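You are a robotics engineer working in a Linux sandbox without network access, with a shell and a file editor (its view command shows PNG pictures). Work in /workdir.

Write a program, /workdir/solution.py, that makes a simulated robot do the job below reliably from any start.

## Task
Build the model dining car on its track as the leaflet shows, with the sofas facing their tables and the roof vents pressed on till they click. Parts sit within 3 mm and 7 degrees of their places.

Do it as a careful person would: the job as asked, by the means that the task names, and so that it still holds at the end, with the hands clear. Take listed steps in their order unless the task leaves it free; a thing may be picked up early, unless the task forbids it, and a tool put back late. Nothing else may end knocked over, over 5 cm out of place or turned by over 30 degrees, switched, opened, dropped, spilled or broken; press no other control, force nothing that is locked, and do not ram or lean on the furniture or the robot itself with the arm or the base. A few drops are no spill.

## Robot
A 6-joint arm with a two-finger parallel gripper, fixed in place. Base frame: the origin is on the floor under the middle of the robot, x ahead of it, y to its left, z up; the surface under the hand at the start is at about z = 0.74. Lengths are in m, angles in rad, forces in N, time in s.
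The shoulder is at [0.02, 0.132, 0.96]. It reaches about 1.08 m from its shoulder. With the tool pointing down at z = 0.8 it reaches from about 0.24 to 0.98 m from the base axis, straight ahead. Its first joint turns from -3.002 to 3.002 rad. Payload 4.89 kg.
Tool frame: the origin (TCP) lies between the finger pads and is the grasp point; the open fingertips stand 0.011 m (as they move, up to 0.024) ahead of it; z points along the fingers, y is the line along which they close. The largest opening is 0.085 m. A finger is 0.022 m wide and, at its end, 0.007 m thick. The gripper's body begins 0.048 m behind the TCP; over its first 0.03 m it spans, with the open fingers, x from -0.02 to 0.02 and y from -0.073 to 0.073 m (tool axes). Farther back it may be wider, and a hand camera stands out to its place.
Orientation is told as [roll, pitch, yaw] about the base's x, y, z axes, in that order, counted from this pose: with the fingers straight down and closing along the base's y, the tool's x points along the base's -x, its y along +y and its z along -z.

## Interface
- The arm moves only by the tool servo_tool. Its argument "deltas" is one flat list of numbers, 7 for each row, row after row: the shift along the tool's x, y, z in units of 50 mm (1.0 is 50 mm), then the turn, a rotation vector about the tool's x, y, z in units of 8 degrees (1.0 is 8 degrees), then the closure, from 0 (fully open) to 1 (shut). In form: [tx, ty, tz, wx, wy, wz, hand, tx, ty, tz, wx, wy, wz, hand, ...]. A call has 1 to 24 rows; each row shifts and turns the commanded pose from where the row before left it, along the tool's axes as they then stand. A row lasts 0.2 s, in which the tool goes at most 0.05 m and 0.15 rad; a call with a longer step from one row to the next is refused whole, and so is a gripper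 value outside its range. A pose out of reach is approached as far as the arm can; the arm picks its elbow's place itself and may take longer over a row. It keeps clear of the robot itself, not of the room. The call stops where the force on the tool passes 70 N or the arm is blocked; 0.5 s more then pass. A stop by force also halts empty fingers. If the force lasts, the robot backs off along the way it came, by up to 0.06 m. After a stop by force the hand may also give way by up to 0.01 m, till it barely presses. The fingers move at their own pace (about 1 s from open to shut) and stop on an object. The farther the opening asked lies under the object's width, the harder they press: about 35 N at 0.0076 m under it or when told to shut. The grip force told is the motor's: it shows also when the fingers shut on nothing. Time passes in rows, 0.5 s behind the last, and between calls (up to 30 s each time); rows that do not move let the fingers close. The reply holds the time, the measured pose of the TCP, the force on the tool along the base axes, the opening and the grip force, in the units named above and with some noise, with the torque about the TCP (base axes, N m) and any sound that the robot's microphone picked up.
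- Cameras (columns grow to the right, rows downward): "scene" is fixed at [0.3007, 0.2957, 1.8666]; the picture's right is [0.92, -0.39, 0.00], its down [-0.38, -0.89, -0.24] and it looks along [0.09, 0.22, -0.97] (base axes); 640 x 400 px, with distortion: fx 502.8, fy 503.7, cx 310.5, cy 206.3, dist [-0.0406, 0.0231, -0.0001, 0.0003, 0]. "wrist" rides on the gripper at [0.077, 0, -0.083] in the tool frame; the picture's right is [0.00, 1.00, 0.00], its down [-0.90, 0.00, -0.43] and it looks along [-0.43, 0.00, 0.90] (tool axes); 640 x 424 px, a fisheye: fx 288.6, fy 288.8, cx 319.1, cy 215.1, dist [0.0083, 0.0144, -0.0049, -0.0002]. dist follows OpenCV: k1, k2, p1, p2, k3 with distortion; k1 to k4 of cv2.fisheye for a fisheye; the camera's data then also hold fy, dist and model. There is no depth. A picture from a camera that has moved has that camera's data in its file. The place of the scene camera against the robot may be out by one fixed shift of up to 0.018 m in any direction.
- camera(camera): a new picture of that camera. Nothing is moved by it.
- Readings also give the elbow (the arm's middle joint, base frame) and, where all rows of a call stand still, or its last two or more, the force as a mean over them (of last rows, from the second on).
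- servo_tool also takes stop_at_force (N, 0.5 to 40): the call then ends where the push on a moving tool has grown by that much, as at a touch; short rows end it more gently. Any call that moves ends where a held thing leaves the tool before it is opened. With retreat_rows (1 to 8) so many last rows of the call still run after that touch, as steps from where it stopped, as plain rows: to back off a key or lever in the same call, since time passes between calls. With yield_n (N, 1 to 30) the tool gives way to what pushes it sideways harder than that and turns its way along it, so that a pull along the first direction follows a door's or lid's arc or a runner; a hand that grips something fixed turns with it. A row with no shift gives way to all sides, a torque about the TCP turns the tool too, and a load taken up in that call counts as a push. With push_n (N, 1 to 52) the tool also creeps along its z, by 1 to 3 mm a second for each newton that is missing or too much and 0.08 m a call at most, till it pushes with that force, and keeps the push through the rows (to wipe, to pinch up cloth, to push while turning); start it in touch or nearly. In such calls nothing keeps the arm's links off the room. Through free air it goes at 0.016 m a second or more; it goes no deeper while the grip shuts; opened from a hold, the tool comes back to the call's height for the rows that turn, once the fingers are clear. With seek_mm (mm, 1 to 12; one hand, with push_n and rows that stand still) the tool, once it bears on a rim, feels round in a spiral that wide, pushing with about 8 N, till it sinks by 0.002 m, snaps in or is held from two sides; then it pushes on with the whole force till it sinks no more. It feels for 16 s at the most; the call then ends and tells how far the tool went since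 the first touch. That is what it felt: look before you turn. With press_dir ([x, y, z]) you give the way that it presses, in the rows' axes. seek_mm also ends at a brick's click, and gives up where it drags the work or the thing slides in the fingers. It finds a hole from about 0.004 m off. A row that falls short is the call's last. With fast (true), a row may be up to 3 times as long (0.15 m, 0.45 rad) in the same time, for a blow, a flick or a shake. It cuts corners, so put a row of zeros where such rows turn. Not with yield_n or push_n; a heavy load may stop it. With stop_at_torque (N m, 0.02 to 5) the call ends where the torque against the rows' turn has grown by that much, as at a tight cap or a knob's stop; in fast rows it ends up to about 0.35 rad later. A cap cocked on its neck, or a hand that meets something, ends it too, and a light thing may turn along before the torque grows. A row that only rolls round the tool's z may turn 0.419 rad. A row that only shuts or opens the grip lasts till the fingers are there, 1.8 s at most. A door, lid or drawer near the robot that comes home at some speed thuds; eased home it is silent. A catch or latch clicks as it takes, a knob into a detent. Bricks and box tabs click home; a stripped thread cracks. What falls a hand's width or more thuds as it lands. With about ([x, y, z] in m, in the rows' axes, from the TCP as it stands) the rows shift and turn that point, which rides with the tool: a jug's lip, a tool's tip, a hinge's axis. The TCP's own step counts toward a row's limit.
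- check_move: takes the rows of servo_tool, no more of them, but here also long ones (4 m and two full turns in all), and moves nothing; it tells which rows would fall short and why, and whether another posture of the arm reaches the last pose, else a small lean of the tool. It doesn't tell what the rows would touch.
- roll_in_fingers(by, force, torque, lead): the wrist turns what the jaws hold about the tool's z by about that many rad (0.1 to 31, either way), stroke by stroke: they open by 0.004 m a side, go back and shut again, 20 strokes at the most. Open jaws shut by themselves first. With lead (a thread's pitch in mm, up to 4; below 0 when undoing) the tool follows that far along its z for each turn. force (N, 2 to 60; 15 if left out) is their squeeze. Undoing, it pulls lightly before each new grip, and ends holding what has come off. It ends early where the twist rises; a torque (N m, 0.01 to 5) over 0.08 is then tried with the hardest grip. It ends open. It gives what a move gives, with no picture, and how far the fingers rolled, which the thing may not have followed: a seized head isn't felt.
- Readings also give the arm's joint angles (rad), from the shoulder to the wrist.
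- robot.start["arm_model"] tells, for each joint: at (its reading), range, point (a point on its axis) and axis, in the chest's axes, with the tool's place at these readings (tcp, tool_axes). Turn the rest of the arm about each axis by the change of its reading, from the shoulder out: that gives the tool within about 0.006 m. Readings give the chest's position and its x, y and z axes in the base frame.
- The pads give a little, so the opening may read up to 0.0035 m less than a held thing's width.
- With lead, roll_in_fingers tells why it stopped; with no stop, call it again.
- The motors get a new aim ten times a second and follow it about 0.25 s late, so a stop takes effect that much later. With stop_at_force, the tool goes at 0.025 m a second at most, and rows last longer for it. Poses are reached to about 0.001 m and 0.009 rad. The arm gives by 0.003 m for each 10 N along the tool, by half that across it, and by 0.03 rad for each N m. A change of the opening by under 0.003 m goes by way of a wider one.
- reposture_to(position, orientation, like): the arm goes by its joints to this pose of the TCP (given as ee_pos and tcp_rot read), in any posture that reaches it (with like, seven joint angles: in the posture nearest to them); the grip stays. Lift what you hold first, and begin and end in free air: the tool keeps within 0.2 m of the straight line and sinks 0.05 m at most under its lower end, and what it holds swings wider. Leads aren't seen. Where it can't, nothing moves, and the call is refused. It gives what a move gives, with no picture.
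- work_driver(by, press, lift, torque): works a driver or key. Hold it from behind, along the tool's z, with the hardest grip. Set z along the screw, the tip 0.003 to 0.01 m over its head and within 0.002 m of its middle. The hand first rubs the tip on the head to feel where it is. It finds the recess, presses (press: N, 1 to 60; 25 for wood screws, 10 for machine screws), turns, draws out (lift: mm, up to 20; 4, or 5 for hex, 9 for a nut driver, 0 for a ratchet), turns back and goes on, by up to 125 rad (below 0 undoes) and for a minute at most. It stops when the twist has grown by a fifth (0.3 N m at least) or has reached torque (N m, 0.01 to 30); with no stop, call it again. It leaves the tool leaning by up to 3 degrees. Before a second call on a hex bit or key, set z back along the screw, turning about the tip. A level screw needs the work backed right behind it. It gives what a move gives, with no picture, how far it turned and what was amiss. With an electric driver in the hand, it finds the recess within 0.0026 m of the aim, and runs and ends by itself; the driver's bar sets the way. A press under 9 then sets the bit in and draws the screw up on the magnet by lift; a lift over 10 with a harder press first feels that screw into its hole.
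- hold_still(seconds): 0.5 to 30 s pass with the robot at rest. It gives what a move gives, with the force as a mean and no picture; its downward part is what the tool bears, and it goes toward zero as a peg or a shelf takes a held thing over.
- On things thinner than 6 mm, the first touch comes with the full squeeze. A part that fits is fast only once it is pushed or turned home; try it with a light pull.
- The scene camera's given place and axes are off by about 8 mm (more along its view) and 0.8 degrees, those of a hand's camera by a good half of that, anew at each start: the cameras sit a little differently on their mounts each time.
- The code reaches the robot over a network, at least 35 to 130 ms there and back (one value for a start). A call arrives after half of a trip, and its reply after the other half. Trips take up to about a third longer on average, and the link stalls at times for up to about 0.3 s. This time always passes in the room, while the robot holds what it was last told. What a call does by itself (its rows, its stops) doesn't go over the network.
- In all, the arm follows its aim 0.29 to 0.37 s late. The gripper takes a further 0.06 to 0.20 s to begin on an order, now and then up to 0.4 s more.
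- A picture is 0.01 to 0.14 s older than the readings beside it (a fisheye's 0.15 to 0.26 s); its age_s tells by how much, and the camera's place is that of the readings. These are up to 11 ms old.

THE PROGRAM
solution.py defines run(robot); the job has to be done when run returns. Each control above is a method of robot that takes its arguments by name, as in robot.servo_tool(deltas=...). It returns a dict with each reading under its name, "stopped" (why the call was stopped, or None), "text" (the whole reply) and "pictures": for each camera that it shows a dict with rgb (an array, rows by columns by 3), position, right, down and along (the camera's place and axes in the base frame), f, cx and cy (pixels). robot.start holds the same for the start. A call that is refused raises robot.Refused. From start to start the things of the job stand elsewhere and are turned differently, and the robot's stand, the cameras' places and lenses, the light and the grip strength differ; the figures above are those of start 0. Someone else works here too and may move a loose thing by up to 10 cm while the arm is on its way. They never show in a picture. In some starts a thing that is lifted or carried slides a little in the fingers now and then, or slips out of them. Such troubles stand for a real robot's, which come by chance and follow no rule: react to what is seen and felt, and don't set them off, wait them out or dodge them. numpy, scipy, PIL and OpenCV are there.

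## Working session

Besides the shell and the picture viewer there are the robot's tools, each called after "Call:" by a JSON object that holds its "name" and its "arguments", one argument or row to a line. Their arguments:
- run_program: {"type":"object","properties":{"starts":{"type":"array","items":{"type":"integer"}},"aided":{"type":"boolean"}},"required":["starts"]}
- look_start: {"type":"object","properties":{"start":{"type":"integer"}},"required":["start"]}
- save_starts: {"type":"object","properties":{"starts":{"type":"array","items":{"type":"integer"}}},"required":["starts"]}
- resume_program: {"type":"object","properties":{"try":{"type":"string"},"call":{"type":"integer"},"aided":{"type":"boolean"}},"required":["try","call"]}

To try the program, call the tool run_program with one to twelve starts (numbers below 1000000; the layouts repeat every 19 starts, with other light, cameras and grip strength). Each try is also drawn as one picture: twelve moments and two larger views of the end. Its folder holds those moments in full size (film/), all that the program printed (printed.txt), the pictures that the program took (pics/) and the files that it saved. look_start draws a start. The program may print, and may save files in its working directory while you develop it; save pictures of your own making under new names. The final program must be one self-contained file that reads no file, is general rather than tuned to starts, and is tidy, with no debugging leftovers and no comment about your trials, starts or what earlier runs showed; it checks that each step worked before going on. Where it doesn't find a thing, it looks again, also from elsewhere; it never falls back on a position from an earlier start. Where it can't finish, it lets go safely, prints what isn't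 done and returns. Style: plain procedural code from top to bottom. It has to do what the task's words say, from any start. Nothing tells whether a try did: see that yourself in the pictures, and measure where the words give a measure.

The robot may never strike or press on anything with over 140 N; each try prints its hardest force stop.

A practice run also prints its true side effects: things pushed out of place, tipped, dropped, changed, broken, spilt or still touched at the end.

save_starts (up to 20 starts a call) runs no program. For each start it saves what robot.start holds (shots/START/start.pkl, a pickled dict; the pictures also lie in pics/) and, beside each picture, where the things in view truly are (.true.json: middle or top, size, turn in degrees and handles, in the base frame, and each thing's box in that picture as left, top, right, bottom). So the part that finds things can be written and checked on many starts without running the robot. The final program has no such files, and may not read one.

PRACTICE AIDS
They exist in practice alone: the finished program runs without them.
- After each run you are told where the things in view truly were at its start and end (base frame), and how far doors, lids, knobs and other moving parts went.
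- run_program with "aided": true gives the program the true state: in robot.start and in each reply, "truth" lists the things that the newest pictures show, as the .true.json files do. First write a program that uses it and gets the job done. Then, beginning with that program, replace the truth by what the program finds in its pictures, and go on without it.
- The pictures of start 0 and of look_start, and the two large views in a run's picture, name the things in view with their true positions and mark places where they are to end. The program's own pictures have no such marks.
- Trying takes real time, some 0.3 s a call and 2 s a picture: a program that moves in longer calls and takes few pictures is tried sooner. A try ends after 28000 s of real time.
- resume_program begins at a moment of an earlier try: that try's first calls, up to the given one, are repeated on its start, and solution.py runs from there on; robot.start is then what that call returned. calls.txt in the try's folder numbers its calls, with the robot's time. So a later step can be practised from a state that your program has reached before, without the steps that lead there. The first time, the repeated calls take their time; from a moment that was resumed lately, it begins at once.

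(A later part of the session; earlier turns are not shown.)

Call:
{"name": "run_program", "arguments": {
  "starts": [1024,1025,1026,1027,1028,1029,1030,1031,1032,1033,1034,1035],
  "aided": false
}}

```text
start 1024: the program ran to its end; ended at 891 s after 445 calls; force stops 0; side effects: none; picture: runs/045_start1024/film.png
truly, at the start (base frame, m): bogie middle [0.569, 0.527, 0.755], turned 59.0 degrees; bogie middle [0.685, -0.299, 0.755], turned -135.0 degrees; carriage floor middle [0.532, 0.128, 0.781], turned -88.0 degrees; model sofa middle [0.536, 0.655, 0.754], turned 12.0 degrees; model sofa middle [0.576, 0.433, 0.754], turned 126.0 degrees; model sofa middle [0.499, -0.069, 0.754], turned 15.0 degrees; model sofa middle [0.69, -0.086, 0.754], turned -99.0 degrees; model table middle [0.536, 0.367, 0.75], turned -175.0 degrees; model table middle [0.48, 0.54, 0.75], turned -42.0 degrees; model counter middle [0.476, 0.328, 0.759], turned -125.0 degrees; carriage end middle [0.778, -0.14, 0.765], turned -99.0 degrees; carriage end middle [0.508, -0.298, 0.765], turned -21.0 degrees; window wall middle [0.693, 0.523, 0.771], turned -98.0 degrees; window wall middle [0.742, 0.516, 0.771], turned -98.0 degrees; carriage roof middle [0.8, 0.166, 0.748], turned -97.0 degrees; roof vent middle [0.796, -0.022, 0.747], turned 49.0 degrees
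truly, at the end (base frame, m): bogie middle [0.665, 0.262, 0.776], turned -90.0 degrees; bogie middle [0.665, 0.038, 0.776], turned -90.0 degrees; carriage floor middle [0.664, 0.15, 0.824], turned -90.0 degrees; model sofa middle [0.664, 0.248, 0.807], turned 90.0 degrees; model sofa middle [0.664, 0.104, 0.807], turned 90.0 degrees; model table middle [0.664, 0.078, 0.803], turned -90.0 degrees; model table middle [0.665, 0.222, 0.803], turned -90.0 degrees; model counter middle [0.664, 0.15, 0.812], turned -90.0 degrees; carriage end middle [0.665, 0.011, 0.818], turned -90.0 degrees; carriage end middle [0.664, 0.29, 0.818], turned 90.0 degrees; window wall middle [0.641, 0.151, 0.818], turned -90.0 degrees; carriage roof middle [0.664, 0.151, 0.85], turned -90.0 degrees; roof vent middle [0.664, 0.013, 0.866], turned 108.0 degrees; roof vent middle [0.664, 0.288, 0.866], turned 82.0 degrees; track plinth middle [0.665, 0.15, 0.756], turned -90.0 degrees; slotted rack middle [0.718, 0.519, 0.75], turned -98.0 degrees
The bogie: it could not be taken.
The dining car is built.

start 1025: the program ran to its end; ended at 968 s after 498 calls; force stops 0; side effects: none; picture: runs/045_start1025/film.png
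truly, at the start (base frame, m): bogie middle [0.215, 0.69, 0.755], turned 68.0 degrees; bogie middle [0.542, 0.301, 0.755], turned 79.0 degrees; carriage floor middle [0.356, 0.452, 0.781], turned 133.0 degrees; model sofa middle [0.139, 0.967, 0.754], turned -47.0 degrees; model sofa middle [0.077, 0.768, 0.754], turned 71.0 degrees; model sofa middle [0.488, 0.197, 0.754], turned 93.0 degrees; model sofa middle [0.396, 0.294, 0.754], turned -128.0 degrees; model table middle [0.125, 0.817, 0.75], turned -96.0 degrees; model table middle [0.145, 0.652, 0.75], turned 150.0 degrees; model counter middle [0.121, 0.574, 0.759], turned -141.0 degrees; carriage end middle [0.624, 0.442, 0.765], turned -180.0 degrees; carriage end middle [0.68, 0.127, 0.765], turned -146.0 degrees; window wall middle [0.26, 0.829, 0.771], turned -44.0 degrees; window wall middle [0.295, 0.865, 0.771], turned -44.0 degrees; carriage roof middle [0.567, 0.622, 0.748], turned -46.0 degrees; roof vent middle [0.709, 0.416, 0.747], turned -105.0 degrees
truly, at the end (base frame, m): carriage floor middle [0.399, 0.541, 0.824], turned 136.0 degrees; carriage end middle [0.499, 0.444, 0.818], turned -45.0 degrees; carriage end middle [0.3, 0.639, 0.818], turned 136.0 degrees; window wall middle [0.383, 0.525, 0.818], turned -44.0 degrees; carriage roof middle [0.4, 0.541, 0.85], turned -44.0 degrees; roof vent middle [0.301, 0.637, 0.866], turned -152.0 degrees; roof vent middle [0.498, 0.445, 0.866], turned 65.0 degrees; track plinth middle [0.4, 0.541, 0.756], turned -45.0 degrees; slotted rack middle [0.278, 0.847, 0.75], turned -44.0 degrees; leaflet middle [0.591, 0.826, 0.873], turned -42.0 degrees
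The dining car is built.

start 1026: the program ran to its end; ended at 978 s after 484 calls; force stops 0; side effects: none; picture: runs/045_start1026/film.png
truly, at the start (base frame, m): bogie middle [0.188, 0.695, 0.755], turned 7.0 degrees; bogie middle [0.856, 0.302, 0.755], turned -71.0 degrees; carriage floor middle [0.405, 0.365, 0.781], turned 146.0 degrees; model sofa middle [0.309, 0.634, 0.754], turned -124.0 degrees; model sofa middle [0.286, 0.58, 0.754], turned 147.0 degrees; model sofa middle [0.622, 0.254, 0.754], turned -11.0 degrees; model sofa middle [0.657, 0.317, 0.754], turned 159.0 degrees; model table middle [0.378, 0.847, 0.75], turned -158.0 degrees; model table middle [0.251, 0.534, 0.75], turned 142.0 degrees; model counter middle [0.065, 0.66, 0.759], turned 31.0 degrees; carriage end middle [0.598, 0.154, 0.765], turned 78.0 degrees; carriage end middle [0.7, 0.21, 0.765], turned 175.0 degrees; window wall middle [0.304, 0.757, 0.771], turned -45.0 degrees; window wall middle [0.339, 0.792, 0.771], turned -45.0 degrees; carriage roof middle [0.559, 0.544, 0.748], turned -44.0 degrees; roof vent middle [0.673, 0.536, 0.747], turned -158.0 degrees
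truly, at the end (base frame, m): carriage floor middle [0.471, 0.471, 0.824], turned 135.0 degrees; carriage end middle [0.373, 0.57, 0.818], turned 136.0 degrees; carriage end middle [0.569, 0.372, 0.818], turned -45.0 degrees; window wall middle [0.455, 0.454, 0.818], turned -45.0 degrees; carriage roof middle [0.472, 0.471, 0.85], turned -45.0 degrees; roof vent middle [0.568, 0.373, 0.866], turned -55.0 degrees; roof vent middle [0.374, 0.568, 0.866], turned 176.0 degrees; track plinth middle [0.47, 0.47, 0.756], turned -45.0 degrees; slotted rack middle [0.322, 0.774, 0.75], turned -45.0 degrees; leaflet middle [0.659, 0.759, 0.873], turned -39.0 degrees
The vent: it could not be taken.
The dining car is built.

start 1027: the program ran to its end; ended at 1974 s after 870 calls; force stops 0; side effects: none; picture: runs/045_start1027/film.png
truly, at the start (base frame, m): bogie middle [0.503, 0.559, 0.755], turned 48.0 degrees; bogie middle [0.481, -0.216, 0.755], turned 72.0 degrees; carriage floor middle [0.466, 0.073, 0.781], turned -85.0 degrees; model sofa middle [0.508, 0.472, 0.754], turned -134.0 degrees; model sofa middle [0.577, 0.459, 0.754], turned 107.0 degrees; model sofa middle [0.691, -0.256, 0.754], turned 168.0 degrees; model sofa middle [0.551, -0.28, 0.754], turned -44.0 degrees; model table middle [0.523, 0.281, 0.75], turned -135.0 degrees; model table middle [0.453, 0.358, 0.75], turned 13.0 degrees; model counter middle [0.548, 0.408, 0.759], turned 175.0 degrees; carriage end middle [0.613, -0.408, 0.765], turned -69.0 degrees; carriage end middle [0.584, -0.2, 0.765], turned -60.0 degrees; window wall middle [0.727, 0.423, 0.771], turned -95.0 degrees; window wall middle [0.777, 0.418, 0.771], turned -95.0 degrees; carriage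 roof middle [0.754, 0.05, 0.748], turned -95.0 degrees; roof vent middle [0.613, -0.264, 0.747], turned -11.0 degrees
truly, at the end (base frame, m): bogie middle [0.614, 0.212, 0.776], turned -90.0 degrees; bogie middle [0.614, -0.011, 0.776], turned 90.0 degrees; carriage floor middle [0.7, 0.106, 0.787], turned -87.0 degrees; model sofa middle [0.721, 0.231, 0.749], turned 145.0 degrees; model sofa middle [0.699, 0.165, 0.758], turned -85.0 degrees; model sofa middle [0.694, 0.087, 0.749], turned 105.0 degrees; model sofa middle [0.706, 0.003, 0.749], turned -16.0 degrees; model table middle [0.707, 0.044, 0.758], turned -38.0 degrees; model table middle [0.694, 0.196, 0.758], turned -55.0 degrees; model counter middle [0.711, 0.124, 0.751], turned -123.0 degrees; carriage end middle [0.632, 0.315, 0.754], turned 10.0 degrees; carriage end middle [0.703, -0.033, 0.777], turned -87.0 degrees; window wall middle [0.727, 0.423, 0.771], turned -95.0 degrees; window wall middle [0.777, 0.418, 0.771], turned -95.0 degrees; carriage roof middle [0.755, 0.05, 0.748], turned -95.0 degrees; roof vent middle [0.613, -0.264, 0.747], turned -11.0 degrees
The end: it has shifted in the fingers.
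The end: it has shifted in the fingers.
The end: it has shifted in the fingers.
The end: it has shifted in the fingers.
The end: it has shifted in the fingers.
The end: it has shifted in the fingers.
The end: it has shifted in the fingers.
The end: it has shifted in the fingers.
The end: it has shifted in the fingers.
The end: it has shifted in the fingers.
The end: it has shifted in the fingers.
The end: it has shifted in the fingers.
The end: it has shifted in the fingers.
The end: it slipped out of the fingers.
Not finished: the end could not be put in its place. Not in place: end, wall, wall, roof, vent, vent

start 1028: the program ran to its end; ended at 929 s after 467 calls; force stops 0; side effects: none; picture: runs/045_start1028/film.png
truly, at the start (base frame, m): bogie middle [0.165, 0.49, 0.755], turned -39.0 degrees; bogie middle [0.614, 0.292, 0.755], turned 72.0 degrees; carriage floor middle [0.324, 0.359, 0.781], turned -45.0 degrees; model sofa middle [0.269, 0.597, 0.754], turned -166.0 degrees; model sofa middle [0.124, 0.817, 0.754], turned -69.0 degrees; model sofa middle [0.672, -0.03, 0.754], turned -12.0 degrees; model sofa middle [0.602, 0.145, 0.754], turned 23.0 degrees; model table middle [0.484, 0.705, 0.75], turned -96.0 degrees; model table middle [0.074, 0.574, 0.75], turned -9.0 degrees; model counter middle [0.181, 0.566, 0.759], turned -176.0 degrees; carriage end middle [0.672, 0.225, 0.765], turned 52.0 degrees; carriage end middle [0.49, 0.163, 0.765], turned 73.0 degrees; window wall middle [0.277, 0.721, 0.771], turned -43.0 degrees; window wall middle [0.311, 0.758, 0.771], turned -43.0 degrees; carriage roof middle [0.525, 0.527, 0.748], turned -33.0 degrees; roof vent middle [0.643, 0.377, 0.747], turned 78.0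 degrees
truly, at the end (base frame, m): carriage floor middle [0.435, 0.434, 0.824], turned -45.0 degrees; carriage end middle [0.534, 0.336, 0.818], turned -45.0 degrees; carriage end middle [0.336, 0.533, 0.818], turned 135.0 degrees; window wall middle [0.418, 0.418, 0.818], turned -45.0 degrees; carriage roof middle [0.434, 0.434, 0.85], turned -45.0 degrees; roof vent middle [0.532, 0.337, 0.866], turned 152.0 degrees; roof vent middle [0.338, 0.531, 0.866], turned 44.0 degrees; track plinth middle [0.435, 0.435, 0.756], turned -45.0 degrees; slotted rack middle [0.294, 0.74, 0.75], turned -43.0 degrees
The sofa: it could not be taken.
The dining car is built.

start 1029: the program ran to its end; ended at 1301 s after 603 calls; force stops 0; side effects: none; picture: runs/045_start1029/film.png
truly, at the start (base frame, m): bogie middle [0.602, 0.471, 0.755], turned 18.0 degrees; bogie middle [0.523, -0.096, 0.755], turned -34.0 degrees; carriage floor middle [0.555, 0.14, 0.781], turned -96.0 degrees; model sofa middle [0.493, 0.484, 0.754], turned -31.0 degrees; model sofa middle [0.657, 0.629, 0.754], turned -92.0 degrees; model sofa middle [0.537, -0.304, 0.754], turned 85.0 degrees; model sofa middle [0.495, -0.229, 0.754], turned -104.0 degrees; model table middle [0.704, 0.412, 0.75], turned -143.0 degrees; model table middle [0.505, 0.615, 0.75], turned 87.0 degrees; model counter middle [0.575, 0.623, 0.759], turned -84.0 degrees; carriage end middle [0.554, -0.199, 0.765], turned -16.0 degrees; carriage end middle [0.712, -0.142, 0.765], turned 7.0 degrees; window wall middle [0.788, 0.433, 0.771], turned -90.0 degrees; window wall middle [0.838, 0.433, 0.771], turned -90.0 degrees; carriage roof middle [0.759, 0.091, 0.748], turned -89.0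 degrees; roof vent middle [0.667, -0.242, 0.747], turned 128.0 degrees
truly, at the end (base frame, m): carriage floor middle [0.665, 0.149, 0.824], turned -90.0 degrees; carriage end middle [0.663, 0.289, 0.818], turned 90.0 degrees; window wall middle [0.64, 0.15, 0.818], turned -90.0 degrees; carriage roof middle [0.664, 0.149, 0.85], turned -90.0 degrees; roof vent middle [0.664, 0.287, 0.866], turned -179.0 degrees; roof vent middle [0.665, 0.012, 0.866], turned 15.0 degrees; track plinth middle [0.665, 0.15, 0.756], turned -90.0 degrees; slotted rack middle [0.813, 0.433, 0.75], turned -90.0 degrees; leaflet middle [0.937, 0.056, 0.873], turned -92.0 degrees
The table: it slipped out of the fingers.
The table: it slipped out of the fingers.
The sofa: it slipped out of the fingers.
The vent: it slipped out of the fingers.
The dining car is built.

start 1030: the program ran to its end; ended at 936 s after 440 calls; force stops 0; side effects: none; picture: runs/045_start1030/film.png
truly, at the start (base frame, m): bogie middle [0.144, 0.542, 0.755], turned -69.0 degrees; bogie middle [0.592, 0.321, 0.755], turned 78.0 degrees; carriage floor middle [0.299, 0.504, 0.781], turned -44.0 degrees; model sofa middle [0.245, 0.713, 0.754], turned 80.0 degrees; model sofa middle [0.071, 0.779, 0.754], turned -179.0 degrees; model sofa middle [0.864, 0.358, 0.754], turned 123.0 degrees; model sofa middle [0.775, 0.151, 0.754], turned 14.0 degrees; model table middle [0.104, 0.703, 0.75], turned -83.0 degrees; model table middle [0.253, 0.436, 0.75], turned 49.0 degrees; model counter middle [0.187, 0.679, 0.759], turned -160.0 degrees; carriage end middle [0.755, 0.374, 0.765], turned 91.0 degrees; carriage end middle [0.624, 0.166, 0.765], turned 79.0 degrees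; window wall middle [0.289, 0.803, 0.771], turned -42.0 degrees; window wall middle [0.322, 0.84, 0.771], turned -42.0 degrees; carriage roof middle [0.57, 0.552, 0.748], turned -31.0 degrees; roof vent middle [0.441, 0.25, 0.747], turned -61.0 degrees
truly, at the end (base frame, m): carriage floor middle [0.433, 0.506, 0.824], turned -45.0 degrees; carriage end middle [0.532, 0.406, 0.818], turned -45.0 degrees; carriage end middle [0.335, 0.604, 0.818], turned 135.0 degrees; window wall middle [0.417, 0.488, 0.818], turned -45.0 degrees; carriage roof middle [0.433, 0.506, 0.85], turned -45.0 degrees; roof vent middle [0.531, 0.408, 0.866], turned 46.0 degrees; roof vent middle [0.336, 0.603, 0.866], turned 24.0 degrees; track plinth middle [0.435, 0.506, 0.756], turned -45.0 degrees; slotted rack middle [0.306, 0.821, 0.75], turned -42.0 degrees; leaflet middle [0.668, 0.754, 0.873], turned -42.0 degrees
A counter is no longer in its place.
The dining car is built.

start 1031: the program ran to its end; ended at 960 s after 469 calls; force stops 0; side effects: none; picture: runs/045_start1031/film.png
truly, at the start (base frame, m): bogie middle [0.203, 0.705, 0.755], turned 166.0 degrees; bogie middle [0.664, 0.283, 0.755], turned 64.0 degrees; carriage floor middle [0.311, 0.449, 0.781], turned 148.0 degrees; model sofa middle [0.065, 0.73, 0.754], turned 52.0 degrees; model sofa middle [0.008, 0.707, 0.754], turned -94.0 degrees; model sofa middle [0.589, 0.359, 0.754], turned -92.0 degrees; model sofa middle [0.772, 0.19, 0.754], turned -174.0 degrees; model table middle [0.398, 0.87, 0.75], turned -32.0 degrees; model table middle [0.121, 0.749, 0.75], turned 53.0 degrees; model counter middle [0.168, 0.646, 0.759], turned 52.0 degrees; carriage end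 middle [0.695, 0.385, 0.765], turned -76.0 degrees; carriage end middle [0.527, 0.209, 0.765], turned 84.0 degrees; window wall middle [0.234, 0.834, 0.771], turned -49.0 degrees; window wall middle [0.272, 0.867, 0.771], turned -49.0 degrees; carriage roof middle [0.518, 0.585, 0.748], turned -44.0 degrees; roof vent middle [0.589, 0.621, 0.747], turned -35.0 degrees
truly, at the end (base frame, m): carriage floor middle [0.399, 0.542, 0.824], turned 135.0 degrees; carriage end middle [0.498, 0.443, 0.818], turned -45.0 degrees; carriage end middle [0.301, 0.64, 0.818], turned 136.0 degrees; window wall middle [0.383, 0.526, 0.818], turned -45.0 degrees; carriage roof middle [0.399, 0.541, 0.85], turned -45.0 degrees; roof vent middle [0.302, 0.639, 0.866], turned -103.0 degrees; roof vent middle [0.497, 0.445, 0.866], turned -19.0 degrees; track plinth middle [0.4, 0.541, 0.756], turned -45.0 degrees; slotted rack middle [0.253, 0.851, 0.75], turned -49.0 degrees; leaflet middle [0.655, 0.769, 0.873], turned -42.0 degrees
The dining car is built.

start 1032: the program ran to its end; ended at 898 s after 436 calls; force stops 0; side effects: none; picture: runs/045_start1032/film.png
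truly, at the start (base frame, m): bogie middle [0.139, 0.509, 0.755], turned -67.0 degrees; bogie middle [0.397, 0.172, 0.755], turned 51.0 degrees; carriage floor middle [0.289, 0.36, 0.781], turned -44.0 degrees; model sofa middle [0.236, 0.615, 0.754], turned -96.0 degrees; model sofa middle [0.171, 0.627, 0.754], turned -43.0 degrees; model sofa middle [0.508, 0.138, 0.754], turned -85.0 degrees; model sofa middle [0.682, 0.208, 0.754], turned -141.0 degrees; model table middle [0.171, 0.37, 0.75], turned -155.0 degrees; model table middle [-0.029, 0.576, 0.75], turned 128.0 degrees; model counter middle [0.143, 0.694, 0.759], turned -16.0 degrees; carriage end middle [0.598, 0.266, 0.765], turned -68.0 degrees; carriage end middle [0.622, 0.095, 0.765], turned 165.0 degrees; window wall middle [0.216, 0.757, 0.771], turned -44.0 degrees; window wall middle [0.251, 0.793, 0.771], turned -44.0 degrees; carriage roof middle [0.477, 0.504, 0.748], turned -38.0 degrees; roof vent middle [0.522, 0.225, 0.747], turned 61.0 degrees
truly, at the end (base frame, m): carriage floor middle [0.364, 0.436, 0.824], turned -45.0 degrees; carriage end middle [0.266, 0.535, 0.818], turned 136.0 degrees; window wall middle [0.348, 0.42, 0.818], turned -45.0 degrees; carriage roof middle [0.364, 0.436, 0.85], turned -45.0 degrees; roof vent middle [0.461, 0.339, 0.866], turned 166.0 degrees; roof vent middle [0.267, 0.533, 0.866], turned -167.0 degrees; track plinth middle [0.364, 0.435, 0.756], turned -45.0 degrees; slotted rack middle [0.234, 0.775, 0.75], turned -44.0 degrees; leaflet middle [0.656, 0.631, 0.873], turned -40.0 degrees
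The table: it could not be taken.
The dining car is built.

start 1033: the program ran to its end; ended at 1148 s after 559 calls; force stops 0; side effects: none; picture: runs/045_start1033/film.png
truly, at the start (base frame, m): bogie middle [0.154, 0.586, 0.755], turned -92.0 degrees; bogie middle [0.511, 0.247, 0.755], turned 162.0 degrees; carriage floor middle [0.35, 0.421, 0.781], turned -45.0 degrees; model sofa middle [0.246, 0.668, 0.754], turned -71.0 degrees; model sofa middle [0.029, 0.713, 0.754], turned -76.0 degrees; model sofa middle [0.382, 0.302, 0.754], turned 35.0 degrees; model sofa middle [0.63, 0.134, 0.754], turned -124.0 degrees; model table middle [0.399, 0.876, 0.75], turned -84.0 degrees; model table middle [0.305, 0.948, 0.75], turned -21.0 degrees; model counter middle [0.399, 0.664, 0.759], turned 161.0 degrees; carriage end middle [0.593, 0.333, 0.765], turned -93.0 degrees; carriage end middle [0.83, 0.435, 0.765], turned 95.0 degrees; window wall middle [0.251, 0.797, 0.771], turned -45.0 degrees; window wall middle [0.286, 0.832, 0.771], turned -45.0 degrees; carriage roof middle [0.596, 0.53, 0.748], turned 129.0 degrees; roof vent middle [0.698, 0.279, 0.747], turned 37.0 degrees
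truly, at the end (base frame, m): bogie middle [0.515, 0.426, 0.776], turned -45.0 degrees; carriage floor middle [0.435, 0.505, 0.824], turned -45.0 degrees; carriage end middle [0.533, 0.407, 0.818], turned -45.0 degrees; carriage end middle [0.337, 0.604, 0.818], turned 135.0 degrees; carriage roof middle [0.435, 0.505, 0.85], turned 135.0 degrees; roof vent middle [0.532, 0.408, 0.866], turned 142.0 degrees; roof vent middle [0.338, 0.602, 0.866], turned 93.0 degrees; track plinth middle [0.435, 0.506, 0.756], turned -45.0 degrees; slotted rack middle [0.268, 0.814, 0.75], turned -45.0 degrees; leaflet middle [0.72, 0.708, 0.873], turned -38.0 degrees
The dining car is built.

start 1034: the program ran to its end; ended at 1133 s after 591 calls; force stops 0; side effects: none; picture: runs/045_start1034/film.png
truly, at the start (base frame, m): bogie middle [0.334, 0.638, 0.755], turned 154.0 degrees; bogie middle [0.664, 0.175, 0.755], turned 60.0 degrees; carriage floor middle [0.442, 0.37, 0.781], turned -48.0 degrees; model sofa middle [0.153, 0.8, 0.754], turned 116.0 degrees; model sofa middle [0.288, 0.763, 0.754], turned -143.0 degrees; model sofa middle [0.916, 0.35, 0.754], turned -16.0 degrees; model sofa middle [0.753, 0.33, 0.754], turned 64.0 degrees; model table middle [0.204, 0.623, 0.75], turned 168.0 degrees; model table middle [0.165, 0.584, 0.75], turned 53.0 degrees; model counter middle [0.281, 0.483, 0.759], turned -122.0 degrees; carriage end middle [0.79, 0.205, 0.765], turned -106.0 degrees; carriage end middle [0.837, 0.385, 0.765], turned 169.0 degrees; window wall middle [0.363, 0.802, 0.771], turned -42.0 degrees; window wall middle [0.396, 0.839, 0.771], turned -42.0 degrees; carriage roof middle [0.656, 0.535, 0.748], turned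 -46.0 degrees; roof vent middle [0.718, 0.125, 0.747], turned 105.0 degrees
truly, at the end (base frame, m): carriage floor middle [0.541, 0.47, 0.824], turned -45.0 degrees; carriage end middle [0.442, 0.568, 0.818], turned 135.0 degrees; carriage end middle [0.639, 0.371, 0.818], turned -46.0 degrees; window wall middle [0.524, 0.453, 0.818], turned -45.0 degrees; carriage roof middle [0.541, 0.47, 0.85], turned -45.0 degrees; roof vent middle [0.443, 0.567, 0.866], turned 59.0 degrees; roof vent middle [0.638, 0.373, 0.866], turned -62.0 degrees; track plinth middle [0.541, 0.47, 0.756], turned -45.0 degrees; slotted rack middle [0.379, 0.821, 0.75], turned -42.0 degrees; leaflet middle [0.763, 0.691, 0.873], turned -47.0 degrees
The bogie: it could not be taken.
The dining car is built.

start 1035: the program ran to its end; ended at 988 s after 474 calls; force stops 0; side effects: none; picture: runs/045_start1035/film.png
truly, at the start (base frame, m): bogie middle [0.131, 0.547, 0.755], turned -155.0 degrees; bogie middle [0.628, 0.101, 0.755], turned 68.0 degrees; carriage floor middle [0.326, 0.291, 0.781], turned -43.0 degrees; model sofa middle [0.172, 0.485, 0.754], turned 77.0 degrees; model sofa middle [0.094, 0.747, 0.754], turned 50.0 degrees; model sofa middle [0.747, 0.28, 0.754], turned -4.0 degrees; model sofa middle [0.369, 0.363, 0.754], turned -88.0 degrees; model table middle [0.022, 0.63, 0.75], turned -80.0 degrees; model table middle [0.299, 0.446, 0.75], turned 102.0 degrees; model counter middle [0.356, 0.839, 0.759], turned 58.0 degrees; carriage end middle [0.841, 0.404, 0.765], turned -138.0 degrees; carriage end middle [0.717, 0.218, 0.765], turned -167.0 degrees; window wall middle [0.265, 0.727, 0.771], turned -43.0 degrees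; window wall middle [0.299, 0.764, 0.771], turned -43.0 degrees; carriage roof middle [0.558, 0.466, 0.748], turned -43.0 degrees; roof vent middle [0.502, 0.113, 0.747], turned 104.0 degrees
truly, at the end (base frame, m): carriage floor middle [0.436, 0.435, 0.824], turned -45.0 degrees; carriage end middle [0.337, 0.534, 0.818], turned 135.0 degrees; window wall middle [0.419, 0.419, 0.818], turned -45.0 degrees; carriage roof middle [0.435, 0.436, 0.85], turned -45.0 degrees; roof vent middle [0.533, 0.338, 0.866], turned -123.0 degrees; roof vent middle [0.339, 0.532, 0.866], turned -8.0 degrees; track plinth middle [0.435, 0.435, 0.756], turned -45.0 degrees; slotted rack middle [0.282, 0.746, 0.75], turned -43.0 degrees; leaflet middle [0.581, 0.696, 0.873], turned -43.0 degrees
The bogie: it could not be taken.
The dining car is built.
```

```bash
cd /workdir; cat dev/src/f_build.py; ls runs/045_start1027 runs/045_start1027/pics | head -30; ls runs/045_start1027/pics | wc -l
```

```text
# ---------------------------------------------------------------- setting a part in its place

# The leaflet's steps: each part with its place on the track (x, y, height over the table, yaw).
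# The near wall comes first, so that the other one need not be carried over it.
STEPS = [
    ('bogie', (PIN_X, 0, 21, 0)), ('bogie', (-PIN_X, 0, 21, 0)),
    ('floor', (0, 0, 43, 0)),
    ('counter', (0, 0, 53, 0)), ('table', (72, 0, 53, 0)), ('table', (-72, 0, 53, 0)),
    ('sofa', (46, 0, 53, 0)), ('sofa', (98, 0, 53, np.pi)),
    ('sofa', (-46, 0, 53, np.pi)), ('sofa', (-98, 0, 53, 0)),
    ('end', (ROD_X, 0, 53, np.pi)), ('end', (-ROD_X, 0, 53, 0)),
    ('wall', (0, -SLOT_Y, 53, 0)), ('wall', (0, SLOT_Y, 53, 0)),
    ('roof', (0, 0, 103, 0)),
    ('vent', (ROD_X, 0, 118, 0)), ('vent', (-ROD_X, 0, 118, 0))]

# The height over its seat at which a part first meets its guides, and how far out these are.
GUIDES = dict(bogie=(8, 15), floor=(8.5, 112), counter=(5.2, 15), table=(5.2, 15), sofa=(5.2, 15),
              end=(73.2, 15), wall=(50, 131), roof=(23.2, 137), vent=(8.2, 0))


def between(right, left, z):
    return at(*(right[:2] + left[:2]) / 2, z, heading(right - left))


def right_and_left(cell, kind):
    """The poses of the car's two parts of this kind, as they stand for the robot."""
    poses = [thing['pose'] for thing in things_of(cell, kind, True)]
    return sorted(poses, key=lambda pose: -pose[:3, 3] @ cell['track']['pose'][:3, 0])


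def seat_of(cell, kind, place):
    """Where the part goes, reckoned from the parts that carry it as they were last seen."""
    x, y, z, yaw = place
    if kind == 'bogie':
        return cell['track']['pose'] @ at(*place)
    if kind == 'floor':
        return between(*(pose[:3, 3] for pose in right_and_left(cell, 'bogie')), cell['table'] + z)
    if kind == 'wall':
        right, left = right_and_left(cell, 'end')
        return between(apply(right, (SLOT_X, -y, 0)), apply(left, (SLOT_X, y, 0)), cell['table'] + z)
    return things_of(cell, 'floor', True)[0]['pose'] @ at(x, y, z - 43, yaw)


def in_seat(thing, seat):
    span = GUIDES[thing['kind']][1]
    return thing['pose'][2, 2] > 0.996 and any(
        max(offset(pose, seat, span)) < 2.3 for pose in twins_of(thing['kind'], thing['pose']))


def measure_placed(cell, picture, thing):
    """Fit a part of the car where it was last seen, else in the middle of its seat; else leave it as it was."""
    last_seen = thing['pose']
    for pose in (last_seen, seat_of(cell, *thing['step'])):
        thing['pose'] = pose
        thing['pose'], quality = refit(cell, picture, thing)
        if quality > 0.6:
            return
    thing['pose'] = last_seen


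def measure_car(cell, picture):
    """Measure anew the parts of the car that carry others: they shift a little within their play."""
    for kind in ('bogie', 'floor', 'end'):
        for thing in things_of(cell, kind, True):
            if apart(thing['pose'], picture['tool']) < SHAPES[kind]['radius'] + 95:
                measure_placed(cell, picture, thing)


def check_furniture(cell, picture):
    """Take furniture that has been knocked off its seat for lost, as long as no wall bars the way to it."""
    if things_of(cell, 'wall', True):
        return
    for thing in [thing for kind in ('counter', 'table', 'sofa') for thing in things_of(cell, kind, True)]:
        if colour_share(cell, picture, thing)[0] > 0.7 and refit(cell, picture, thing)[1] < 0.33:
            print(f"A {thing['kind']} is no longer in its place.")
            lose(cell, thing)


def look_down_on(cell, thing):
    return look_from(cell, [thing['pose'] @ tool_pose((0, 0, 115), yaw) for yaw in (np.pi, 0)])


def inspect_bogies(cell):
    """Measure the bogies anew, and the track by them: a floor that has fallen on it may have shifted it."""
    for bogie in things_of(cell, 'bogie', True):
        if (picture := look_down_on(cell, bogie)) and colour_share(cell, picture, bogie)[0] > 0.7:
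            last_seen = bogie['pose']
            fits = [(last_seen, 0.6)]
            for x, y in product((0, 3, -3), (0, 3, -3, 6, -6, 9, -9)):
                bogie['pose'] = last_seen @ at(x, y)
                fits.append(fit_edges(cell, [picture], bogie, LEVEL, (4, 2.5, 1.5)))
            bogie['pose'] = max(fits, key=lambda fit: fit[1])[0]
    cell['track']['pose'] = between(*(pose[:3, 3] for pose in right_and_left(cell, 'bogie')), cell['table'])


def inspect_car(cell):
    """Look down on each end of the car: at the slots for the walls, the rods for the roof and the furniture."""
    for end in things_of(cell, 'end', True):
        if picture := look_down_on(cell, end):
            in_view, coloured = colour_share(cell, picture, end)
            if in_view > 0.5 and coloured < 0.3 and 'roof' not in cell['lost']:
                cell['things'] = [dict(thing, step=None) for thing in cell['things']]
                raise Unfinished('the car has been knocked off its track')
            measure_car(cell, picture)
            check_furniture(cell, picture)


def measure_in_hand(cell, picture):
    """See how the held part sits in the fingers; it may have slid down on the way."""
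    held, tool = cell['held'], picture['tool']
    fits = []
    for slide in (0,) if held['kind'] == 'wall' else (0, 2, 4, 6, 9, 12):
        held['pose'] = tool @ at(z=slide) @ held['in hand']
        spread = (0.3, 0.2, 1, 0.001, 0.01, 0.002) if slide else (0.3, 0.2, 0.05, 0.001, 0.002, 0.002)
        held['pose'], quality = fit_edges(cell, [picture], held, spread, (3, 2, 1.5), tool)
        fits.append((quality + 4 * colour_overlap(cell, picture, held) + 0.2 * (slide == 0), quality, held['pose']))
    _, quality, held['pose'] = max(fits, key=lambda fit: fit[0])
    if quality < 0.2:
        raise Mishap('it sits askew in the fingers')
    held['in hand'] = inverse(tool) @ held['pose']


def level_wall(cell, seat, top):
    """Bear the held wall on both ends, just inside their slots: that levels it and tells how low it hangs."""
    held = cell['held']
    inward = (things_of(cell, 'floor', True)[0]['pose'][:2, 3] - seat[:2, 3]) / 4
    move_to(cell, at(*inward, top + 10) @ seat @ inverse(held['in hand']), step=5)
    if move_up(cell, -18, step=1, stop_at_force=2.5):
        raise Mishap('it did not come to bear on the ends')
    held['in hand'] = inverse(cell['tool']) @ at(z=seat[2, 3] + top - held['pose'][2, 3]) @ held['pose']
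    move_up(cell, 4)


def lower(cell, seat, entry):
    """Let the held part down by feel; returns how high over its seat it came to bear."""
    held, stops = cell['held'], 0
    follow(cell, [cell['aim']], rest=4)
    free, free_moment = cell['force'], cell['moment']
    height = held['pose'][2, 3] - seat[2, 3]
    while height > -4:
        entering = height > entry - 4.5
        drop, step = (height + 5, 0.8) if height < 13 else (4, 1) if entering else (min(height - 9, 20), 3)
        stops += not move_up(cell, -drop, step, rest=5, stop_at_force=3)
        height, push = held['pose'][2, 3] - seat[2, 3], cell['force'] - free
        # A wall that catches at one end would only pivot in the fingers, under very little force.
        twist = abs((cell['moment'] - free_moment) @ seat[:3, 1])
        caught = held['kind'] == 'wall' and entering and 0.13 * push[2] + twist > 0.12
        if caught or stops > 2 or stops and (height < 0.8 or height > entry - 1.5):
            break
        if np.linalg.norm(push[:2]) > 1:
            move_to(cell, at(*0.2 * push[:2]) @ cell['aim'])
    return height


def clicked(cell):
    return 'snap' in cell['sounds'] or 'click' in cell['sounds']


def press_home(cell):
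    """Press the held vent down on its rod till it clicks."""
    for force in (6, 12, 18):
        if not clicked(cell):
            follow(cell, [cell['aim']], rest=9, push_n=force)
            cell['aim'] = cell['tool']
    return clicked(cell)


def insert(cell, kind, place):
    """Carry the held part to its place and set it in, trying a little aside where it catches."""
    held, (entry, span) = cell['held'], GUIDES[kind]
    travel(cell, at(z=entry + 12) @ seat_of(cell, kind, place) @ inverse(held['in hand']))
    for x, y in ((0, 0), (0, 0), (0.8, 0), (-0.8, 0), (0, 0.7), (0, -0.7), (1.5, 0), (-1.5, 0)):
        picture = photograph(cell)
        measure_in_hand(cell, picture)
        measure_car(cell, picture)
        seat = seat_of(cell, kind, place) @ at(x, y)
        if kind == 'wall':
            level_wall(cell, seat, entry)
        hover = at(z=entry + (2 if kind == 'wall' else 4)) @ seat @ inverse(held['in hand'])
        move_to(cell, hover, step=5)
        settle(cell, hover, 0.75 + span / 300, span)
        cell['sounds'] = ''
        height = lower(cell, seat, entry)
        if press_home(cell) if kind == 'vent' and height < entry - 2 else abs(height) < 3.3:
            return
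        move_up(cell, entry + 13 - (held['pose'][2, 3] - seat[2, 3]), step=5)
        if height < -3.3:
            raise Mishap('it has shifted in the fingers')
    raise Mishap('it would not go in')


def sits_well(cell, thing, place):
    """Check in a picture that the part that has just been let go sits in its place."""
    picture = photograph(cell)
    measure_car(cell, picture)
    thing['pose'] = seat = seat_of(cell, thing['kind'], place)
    thing['pose'], quality = refit(cell, picture, thing)
    check_furniture(cell, picture)
    return quality > 0.5 and colour_share(cell, picture, thing)[1] > 0.25 and in_seat(thing, seat)


def steps_left(cell):
    return [step for step in STEPS if not any(thing.get('step') == step for thing in cell['things'])]


def try_part(cell, kind, place):
    """One try at a step; returns the part once it is seen in its seat, or None if there is more to do first."""
    if cell['held']:
        set_down(cell)
    if kind in ('wall', 'roof'):
        inspect_car(cell)
        if steps_left(cell)[0] != (kind, place):
            return None
    thing = find_part(cell, kind, seat_of(cell, kind, place))
    if kind == 'floor' and cell['tries']:
        inspect_bogies(cell)
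    seat = seat_of(cell, kind, place)
    if in_seat(thing, seat):
        return thing
    grip = choose_grip(cell, thing, seat)
    if len(cell['failed poses']) > 4:
        # So many grips have failed that the part is better moved first.
        grip, cell['failed poses'] = None, []
    if not grip:
        make_room(cell, thing, seat)
        return None
    pick_up(cell, thing, grip)
    draw_out(cell)
    if grip['rest'] is not None:
        set_down(cell)
        return None
    insert(cell, kind, place)
    let_go(cell)
    if kind == 'vent' or sits_well(cell, thing, place):
        return thing
    lose(cell, thing)
    raise Mishap('it does not seem to sit right')


def build(cell):
    """Carry out the leaflet's steps in their order, trying again where one goes wrong or comes undone."""
    tries = dict.fromkeys(STEPS, 0)
    while steps := steps_left(cell):
        kind, place = step = steps[0]
        cell['tries'] = tries[step]
        tries[step] += 1
        if tries[step] > 14:
            raise Unfinished(f'the {kind} could not be put in its place')
        try:
            if thing := try_part(cell, kind, place):
                thing.update(pose=seat_of(cell, kind, place), placed=True, step=step)
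                cell['failed poses'] = []
        except (Mishap, cell['robot'].Refused) as trouble:
            print(f'The {kind}: {trouble}.')


runs/045_start1027:
calls.txt
film
film.png
pics
printed.txt
solution.py

runs/045_start1027/pics:
000_scene.json
000_scene.png
000_wrist.json
000_wrist.png
002_wrist.json
002_wrist.png
006_wrist.json
006_wrist.png
008_wrist.json
008_wrist.png
010_wrist.json
010_wrist.png
013_wrist.json
013_wrist.png
015_wrist.json
015_wrist.png
019_wrist.json
019_wrist.png
022_wrist.json
022_wrist.png
026_wrist.json
314
```

View /workdir/runs/045_start1027/film.png

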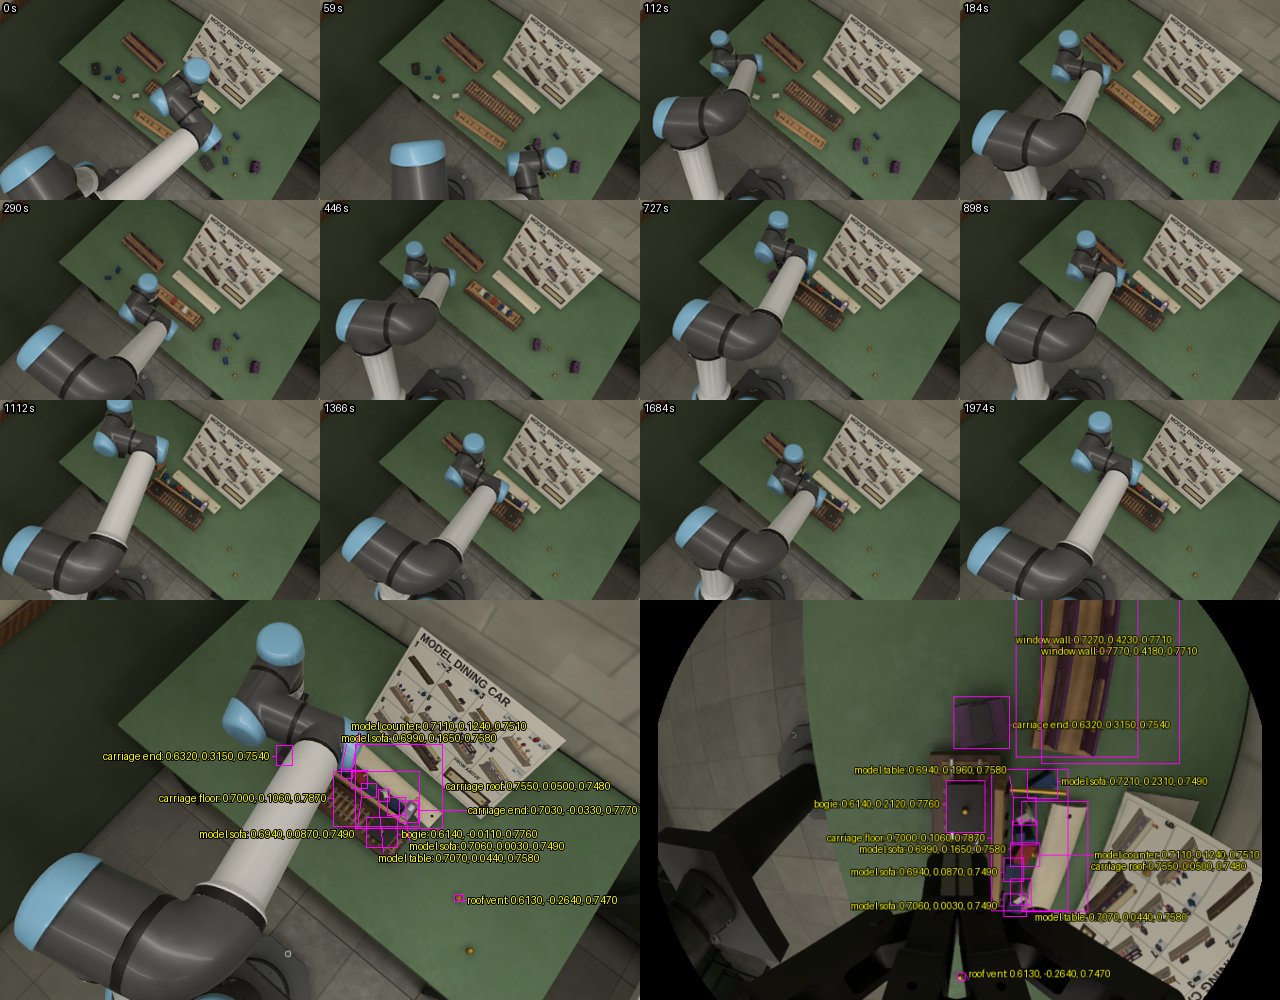

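```bash
cd /workdir; awk '{print}' runs/045_start1027/calls.txt | cut -c1-200 | sed -n 250,345p; cat /tmp/v3.py; ls runs/045_start1027/pics | grep png | tr '\n' ' '
```

```text
250 473.7 s servo_tool
251 475.0 s servo_tool
252 476.5 s servo_tool
253 476.5 s camera
254 478.3 s servo_tool
255 483.8 s servo_tool
256 485.1 s servo_tool
257 485.2 s camera
258 486.6 s servo_tool
259 489.1 s servo_tool
260 491.0 s servo_tool
261 495.0 s servo_tool
262 496.2 s servo_tool
263 496.3 s camera
264 498.1 s servo_tool
265 499.8 s servo_tool
266 502.5 s servo_tool
267 505.1 s servo_tool
268 508.2 s servo_tool
269 511.3 s servo_tool
270 514.4 s servo_tool
271 517.5 s servo_tool
272 518.6 s servo_tool
273 520.9 s servo_tool
274 520.9 s camera
275 526.3 s servo_tool
276 527.6 s servo_tool
277 528.9 s servo_tool
278 528.9 s camera
279 530.6 s servo_tool
280 533.1 s servo_tool
281 534.4 s servo_tool
282 534.4 s camera
283 535.8 s servo_tool
284 538.4 s servo_tool
285 539.7 s servo_tool
286 541.0 s servo_tool
287 542.9 s servo_tool
288 548.5 s servo_tool
289 553.8 s servo_tool
290 553.9 s camera
291 555.5 s servo_tool
292 557.2 s servo_tool
293 559.9 s servo_tool
294 561.7 s servo_tool
295 563.4 s servo_tool
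296 563.5 s camera
297 565.3 s servo_tool
298 566.6 s servo_tool
299 568.3 s servo_tool
300 571.0 s servo_tool
301 572.6 s servo_tool
302 574.3 s servo_tool
303 574.3 s camera
304 576.2 s servo_tool
305 577.8 s servo_tool
306 580.0 s servo_tool
307 581.7 s servo_tool
308 581.8 s camera
309 583.7 s servo_tool
310 585.4 s servo_tool
311 588.0 s servo_tool
312 590.7 s servo_tool
313 593.4 s servo_tool
314 596.5 s servo_tool
315 597.9 s servo_tool
316 599.0 s servo_tool
317 600.1 s servo_tool
318 603.4 s servo_tool
319 603.5 s camera
320 605.4 s servo_tool
321 606.7 s servo_tool
322 607.9 s servo_tool
323 609.6 s servo_tool
324 612.3 s servo_tool
325 614.2 s servo_tool
326 615.5 s servo_tool
327 617.0 s servo_tool
328 618.3 s servo_tool
329 620.2 s servo_tool
330 620.3 s camera
331 622.1 s servo_tool
332 623.4 s servo_tool
333 624.7 s servo_tool
334 626.4 s servo_tool
335 628.1 s servo_tool
336 629.8 s servo_tool
337 629.8 s camera
338 631.8 s servo_tool
339 633.0 s servo_tool
340 634.3 s servo_tool
341 635.6 s servo_tool
342 637.3 s servo_tool
343 640.0 s servo_tool
344 641.3 s servo_tool
345 642.6 s servo_tool
import sys,cv2,numpy as np
ims=[]
for a in sys.argv[2:]:
    s,n=a.split(':'); im=cv2.imread(f'/workdir/runs/{sys.argv[1]}_start{s}/pics/{int(n):03d}_wrist.png'); im=(255*(im/255.)**.65).astype(np.uint8); cv2.putText(im,a,(10,25),0,.8,(0,255,255),2); ims.append(cv2.resize(im,None,fx=.7,fy=.7,interpolation=cv2.INTER_AREA))
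ims+=[ims[0]*0]*(-len(ims)%4); cv2.imwrite('/tmp/a.png',np.vstack([np.hstack(ims[i:i+4]) for i in range(0,len(ims),4)]))
000_scene.png 000_wrist.png 002_wrist.png 006_wrist.png 008_wrist.png 010_wrist.png 013_wrist.png 015_wrist.png 019_wrist.png 022_wrist.png 026_wrist.png 030_wrist.png 033_wrist.png 037_wrist.png 042_wrist.png 050_wrist.png 060_wrist.png 065_wrist.png 070_wrist.png 080_wrist.png 091_wrist.png 096_wrist.png 101_wrist.png 107_wrist.png 115_wrist.png 120_wrist.png 124_wrist.png 134_wrist.png 142_wrist.png 148_wrist.png 152_wrist.png 159_wrist.png 170_wrist.png 173_wrist.png 178_wrist.png 187_wrist.png 196_wrist.png 200_wrist.png 204_wrist.png 212_wrist.png 219_wrist.png 223_wrist.png 228_wrist.png 237_wrist.png 244_wrist.png 248_wrist.png 252_wrist.png 261_wrist.png 268_wrist.png 271_wrist.png 275_wrist.png 283_wrist.png 289_wrist.png 294_wrist.png 298_wrist.png 304_wrist.png 316_wrist.png 321_wrist.png 325_wrist.png 333_wrist.png 340_wrist.png 347_wrist.png 352_wrist.png 364_wrist.png 376_wrist.png 383_wrist.png 396_wrist.png 412_wrist.png 421_wrist.png 423_wrist.png 425_wrist.png 427_wrist.png 433_wrist.png 438_wrist.png 452_wrist.png 461_wrist.png 465_wrist.png 467_wrist.png 469_wrist.png 474_wrist.png 480_wrist.png 494_wrist.png 504_wrist.png 507_wrist.png 509_wrist.png 511_wrist.png 516_wrist.png 524_wrist.png 537_wrist.png 548_wrist.png 550_wrist.png 552_wrist.png 554_wrist.png 559_wrist.png 566_wrist.png 579_wrist.png 589_wrist.png 592_wrist.png 594_wrist.png 596_wrist.png 601_wrist.png 607_wrist.png 621_wrist.png 630_wrist.png 633_wrist.png 635_wrist.png 637_wrist.png 643_wrist.png 648_wrist.png 661_wrist.png 672_wrist.png 674_wrist.png 676_wrist.png 678_wrist.png 683_wrist.png 689_wrist.png 703_wrist.png 712_wrist.png 715_wrist.png 717_wrist.png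 719_wrist.png 725_wrist.png 730_wrist.png 744_wrist.png 754_wrist.png 757_wrist.png 759_wrist.png 761_wrist.png 766_wrist.png 771_wrist.png 785_wrist.png 794_wrist.png 796_wrist.png 798_wrist.png 800_wrist.png 805_wrist.png 810_wrist.png 825_wrist.png 834_wrist.png 836_wrist.png 838_wrist.png 840_wrist.png 845_wrist.png 850_wrist.png 865_wrist.png 874_wrist.png 877_wrist.png 879_wrist.png 881_wrist.png 886_wrist.png 894_wrist.png 908_wrist.png 918_wrist.png 920_wrist.png 922_wrist.png 924_wrist.png 929_wrist.png 
```

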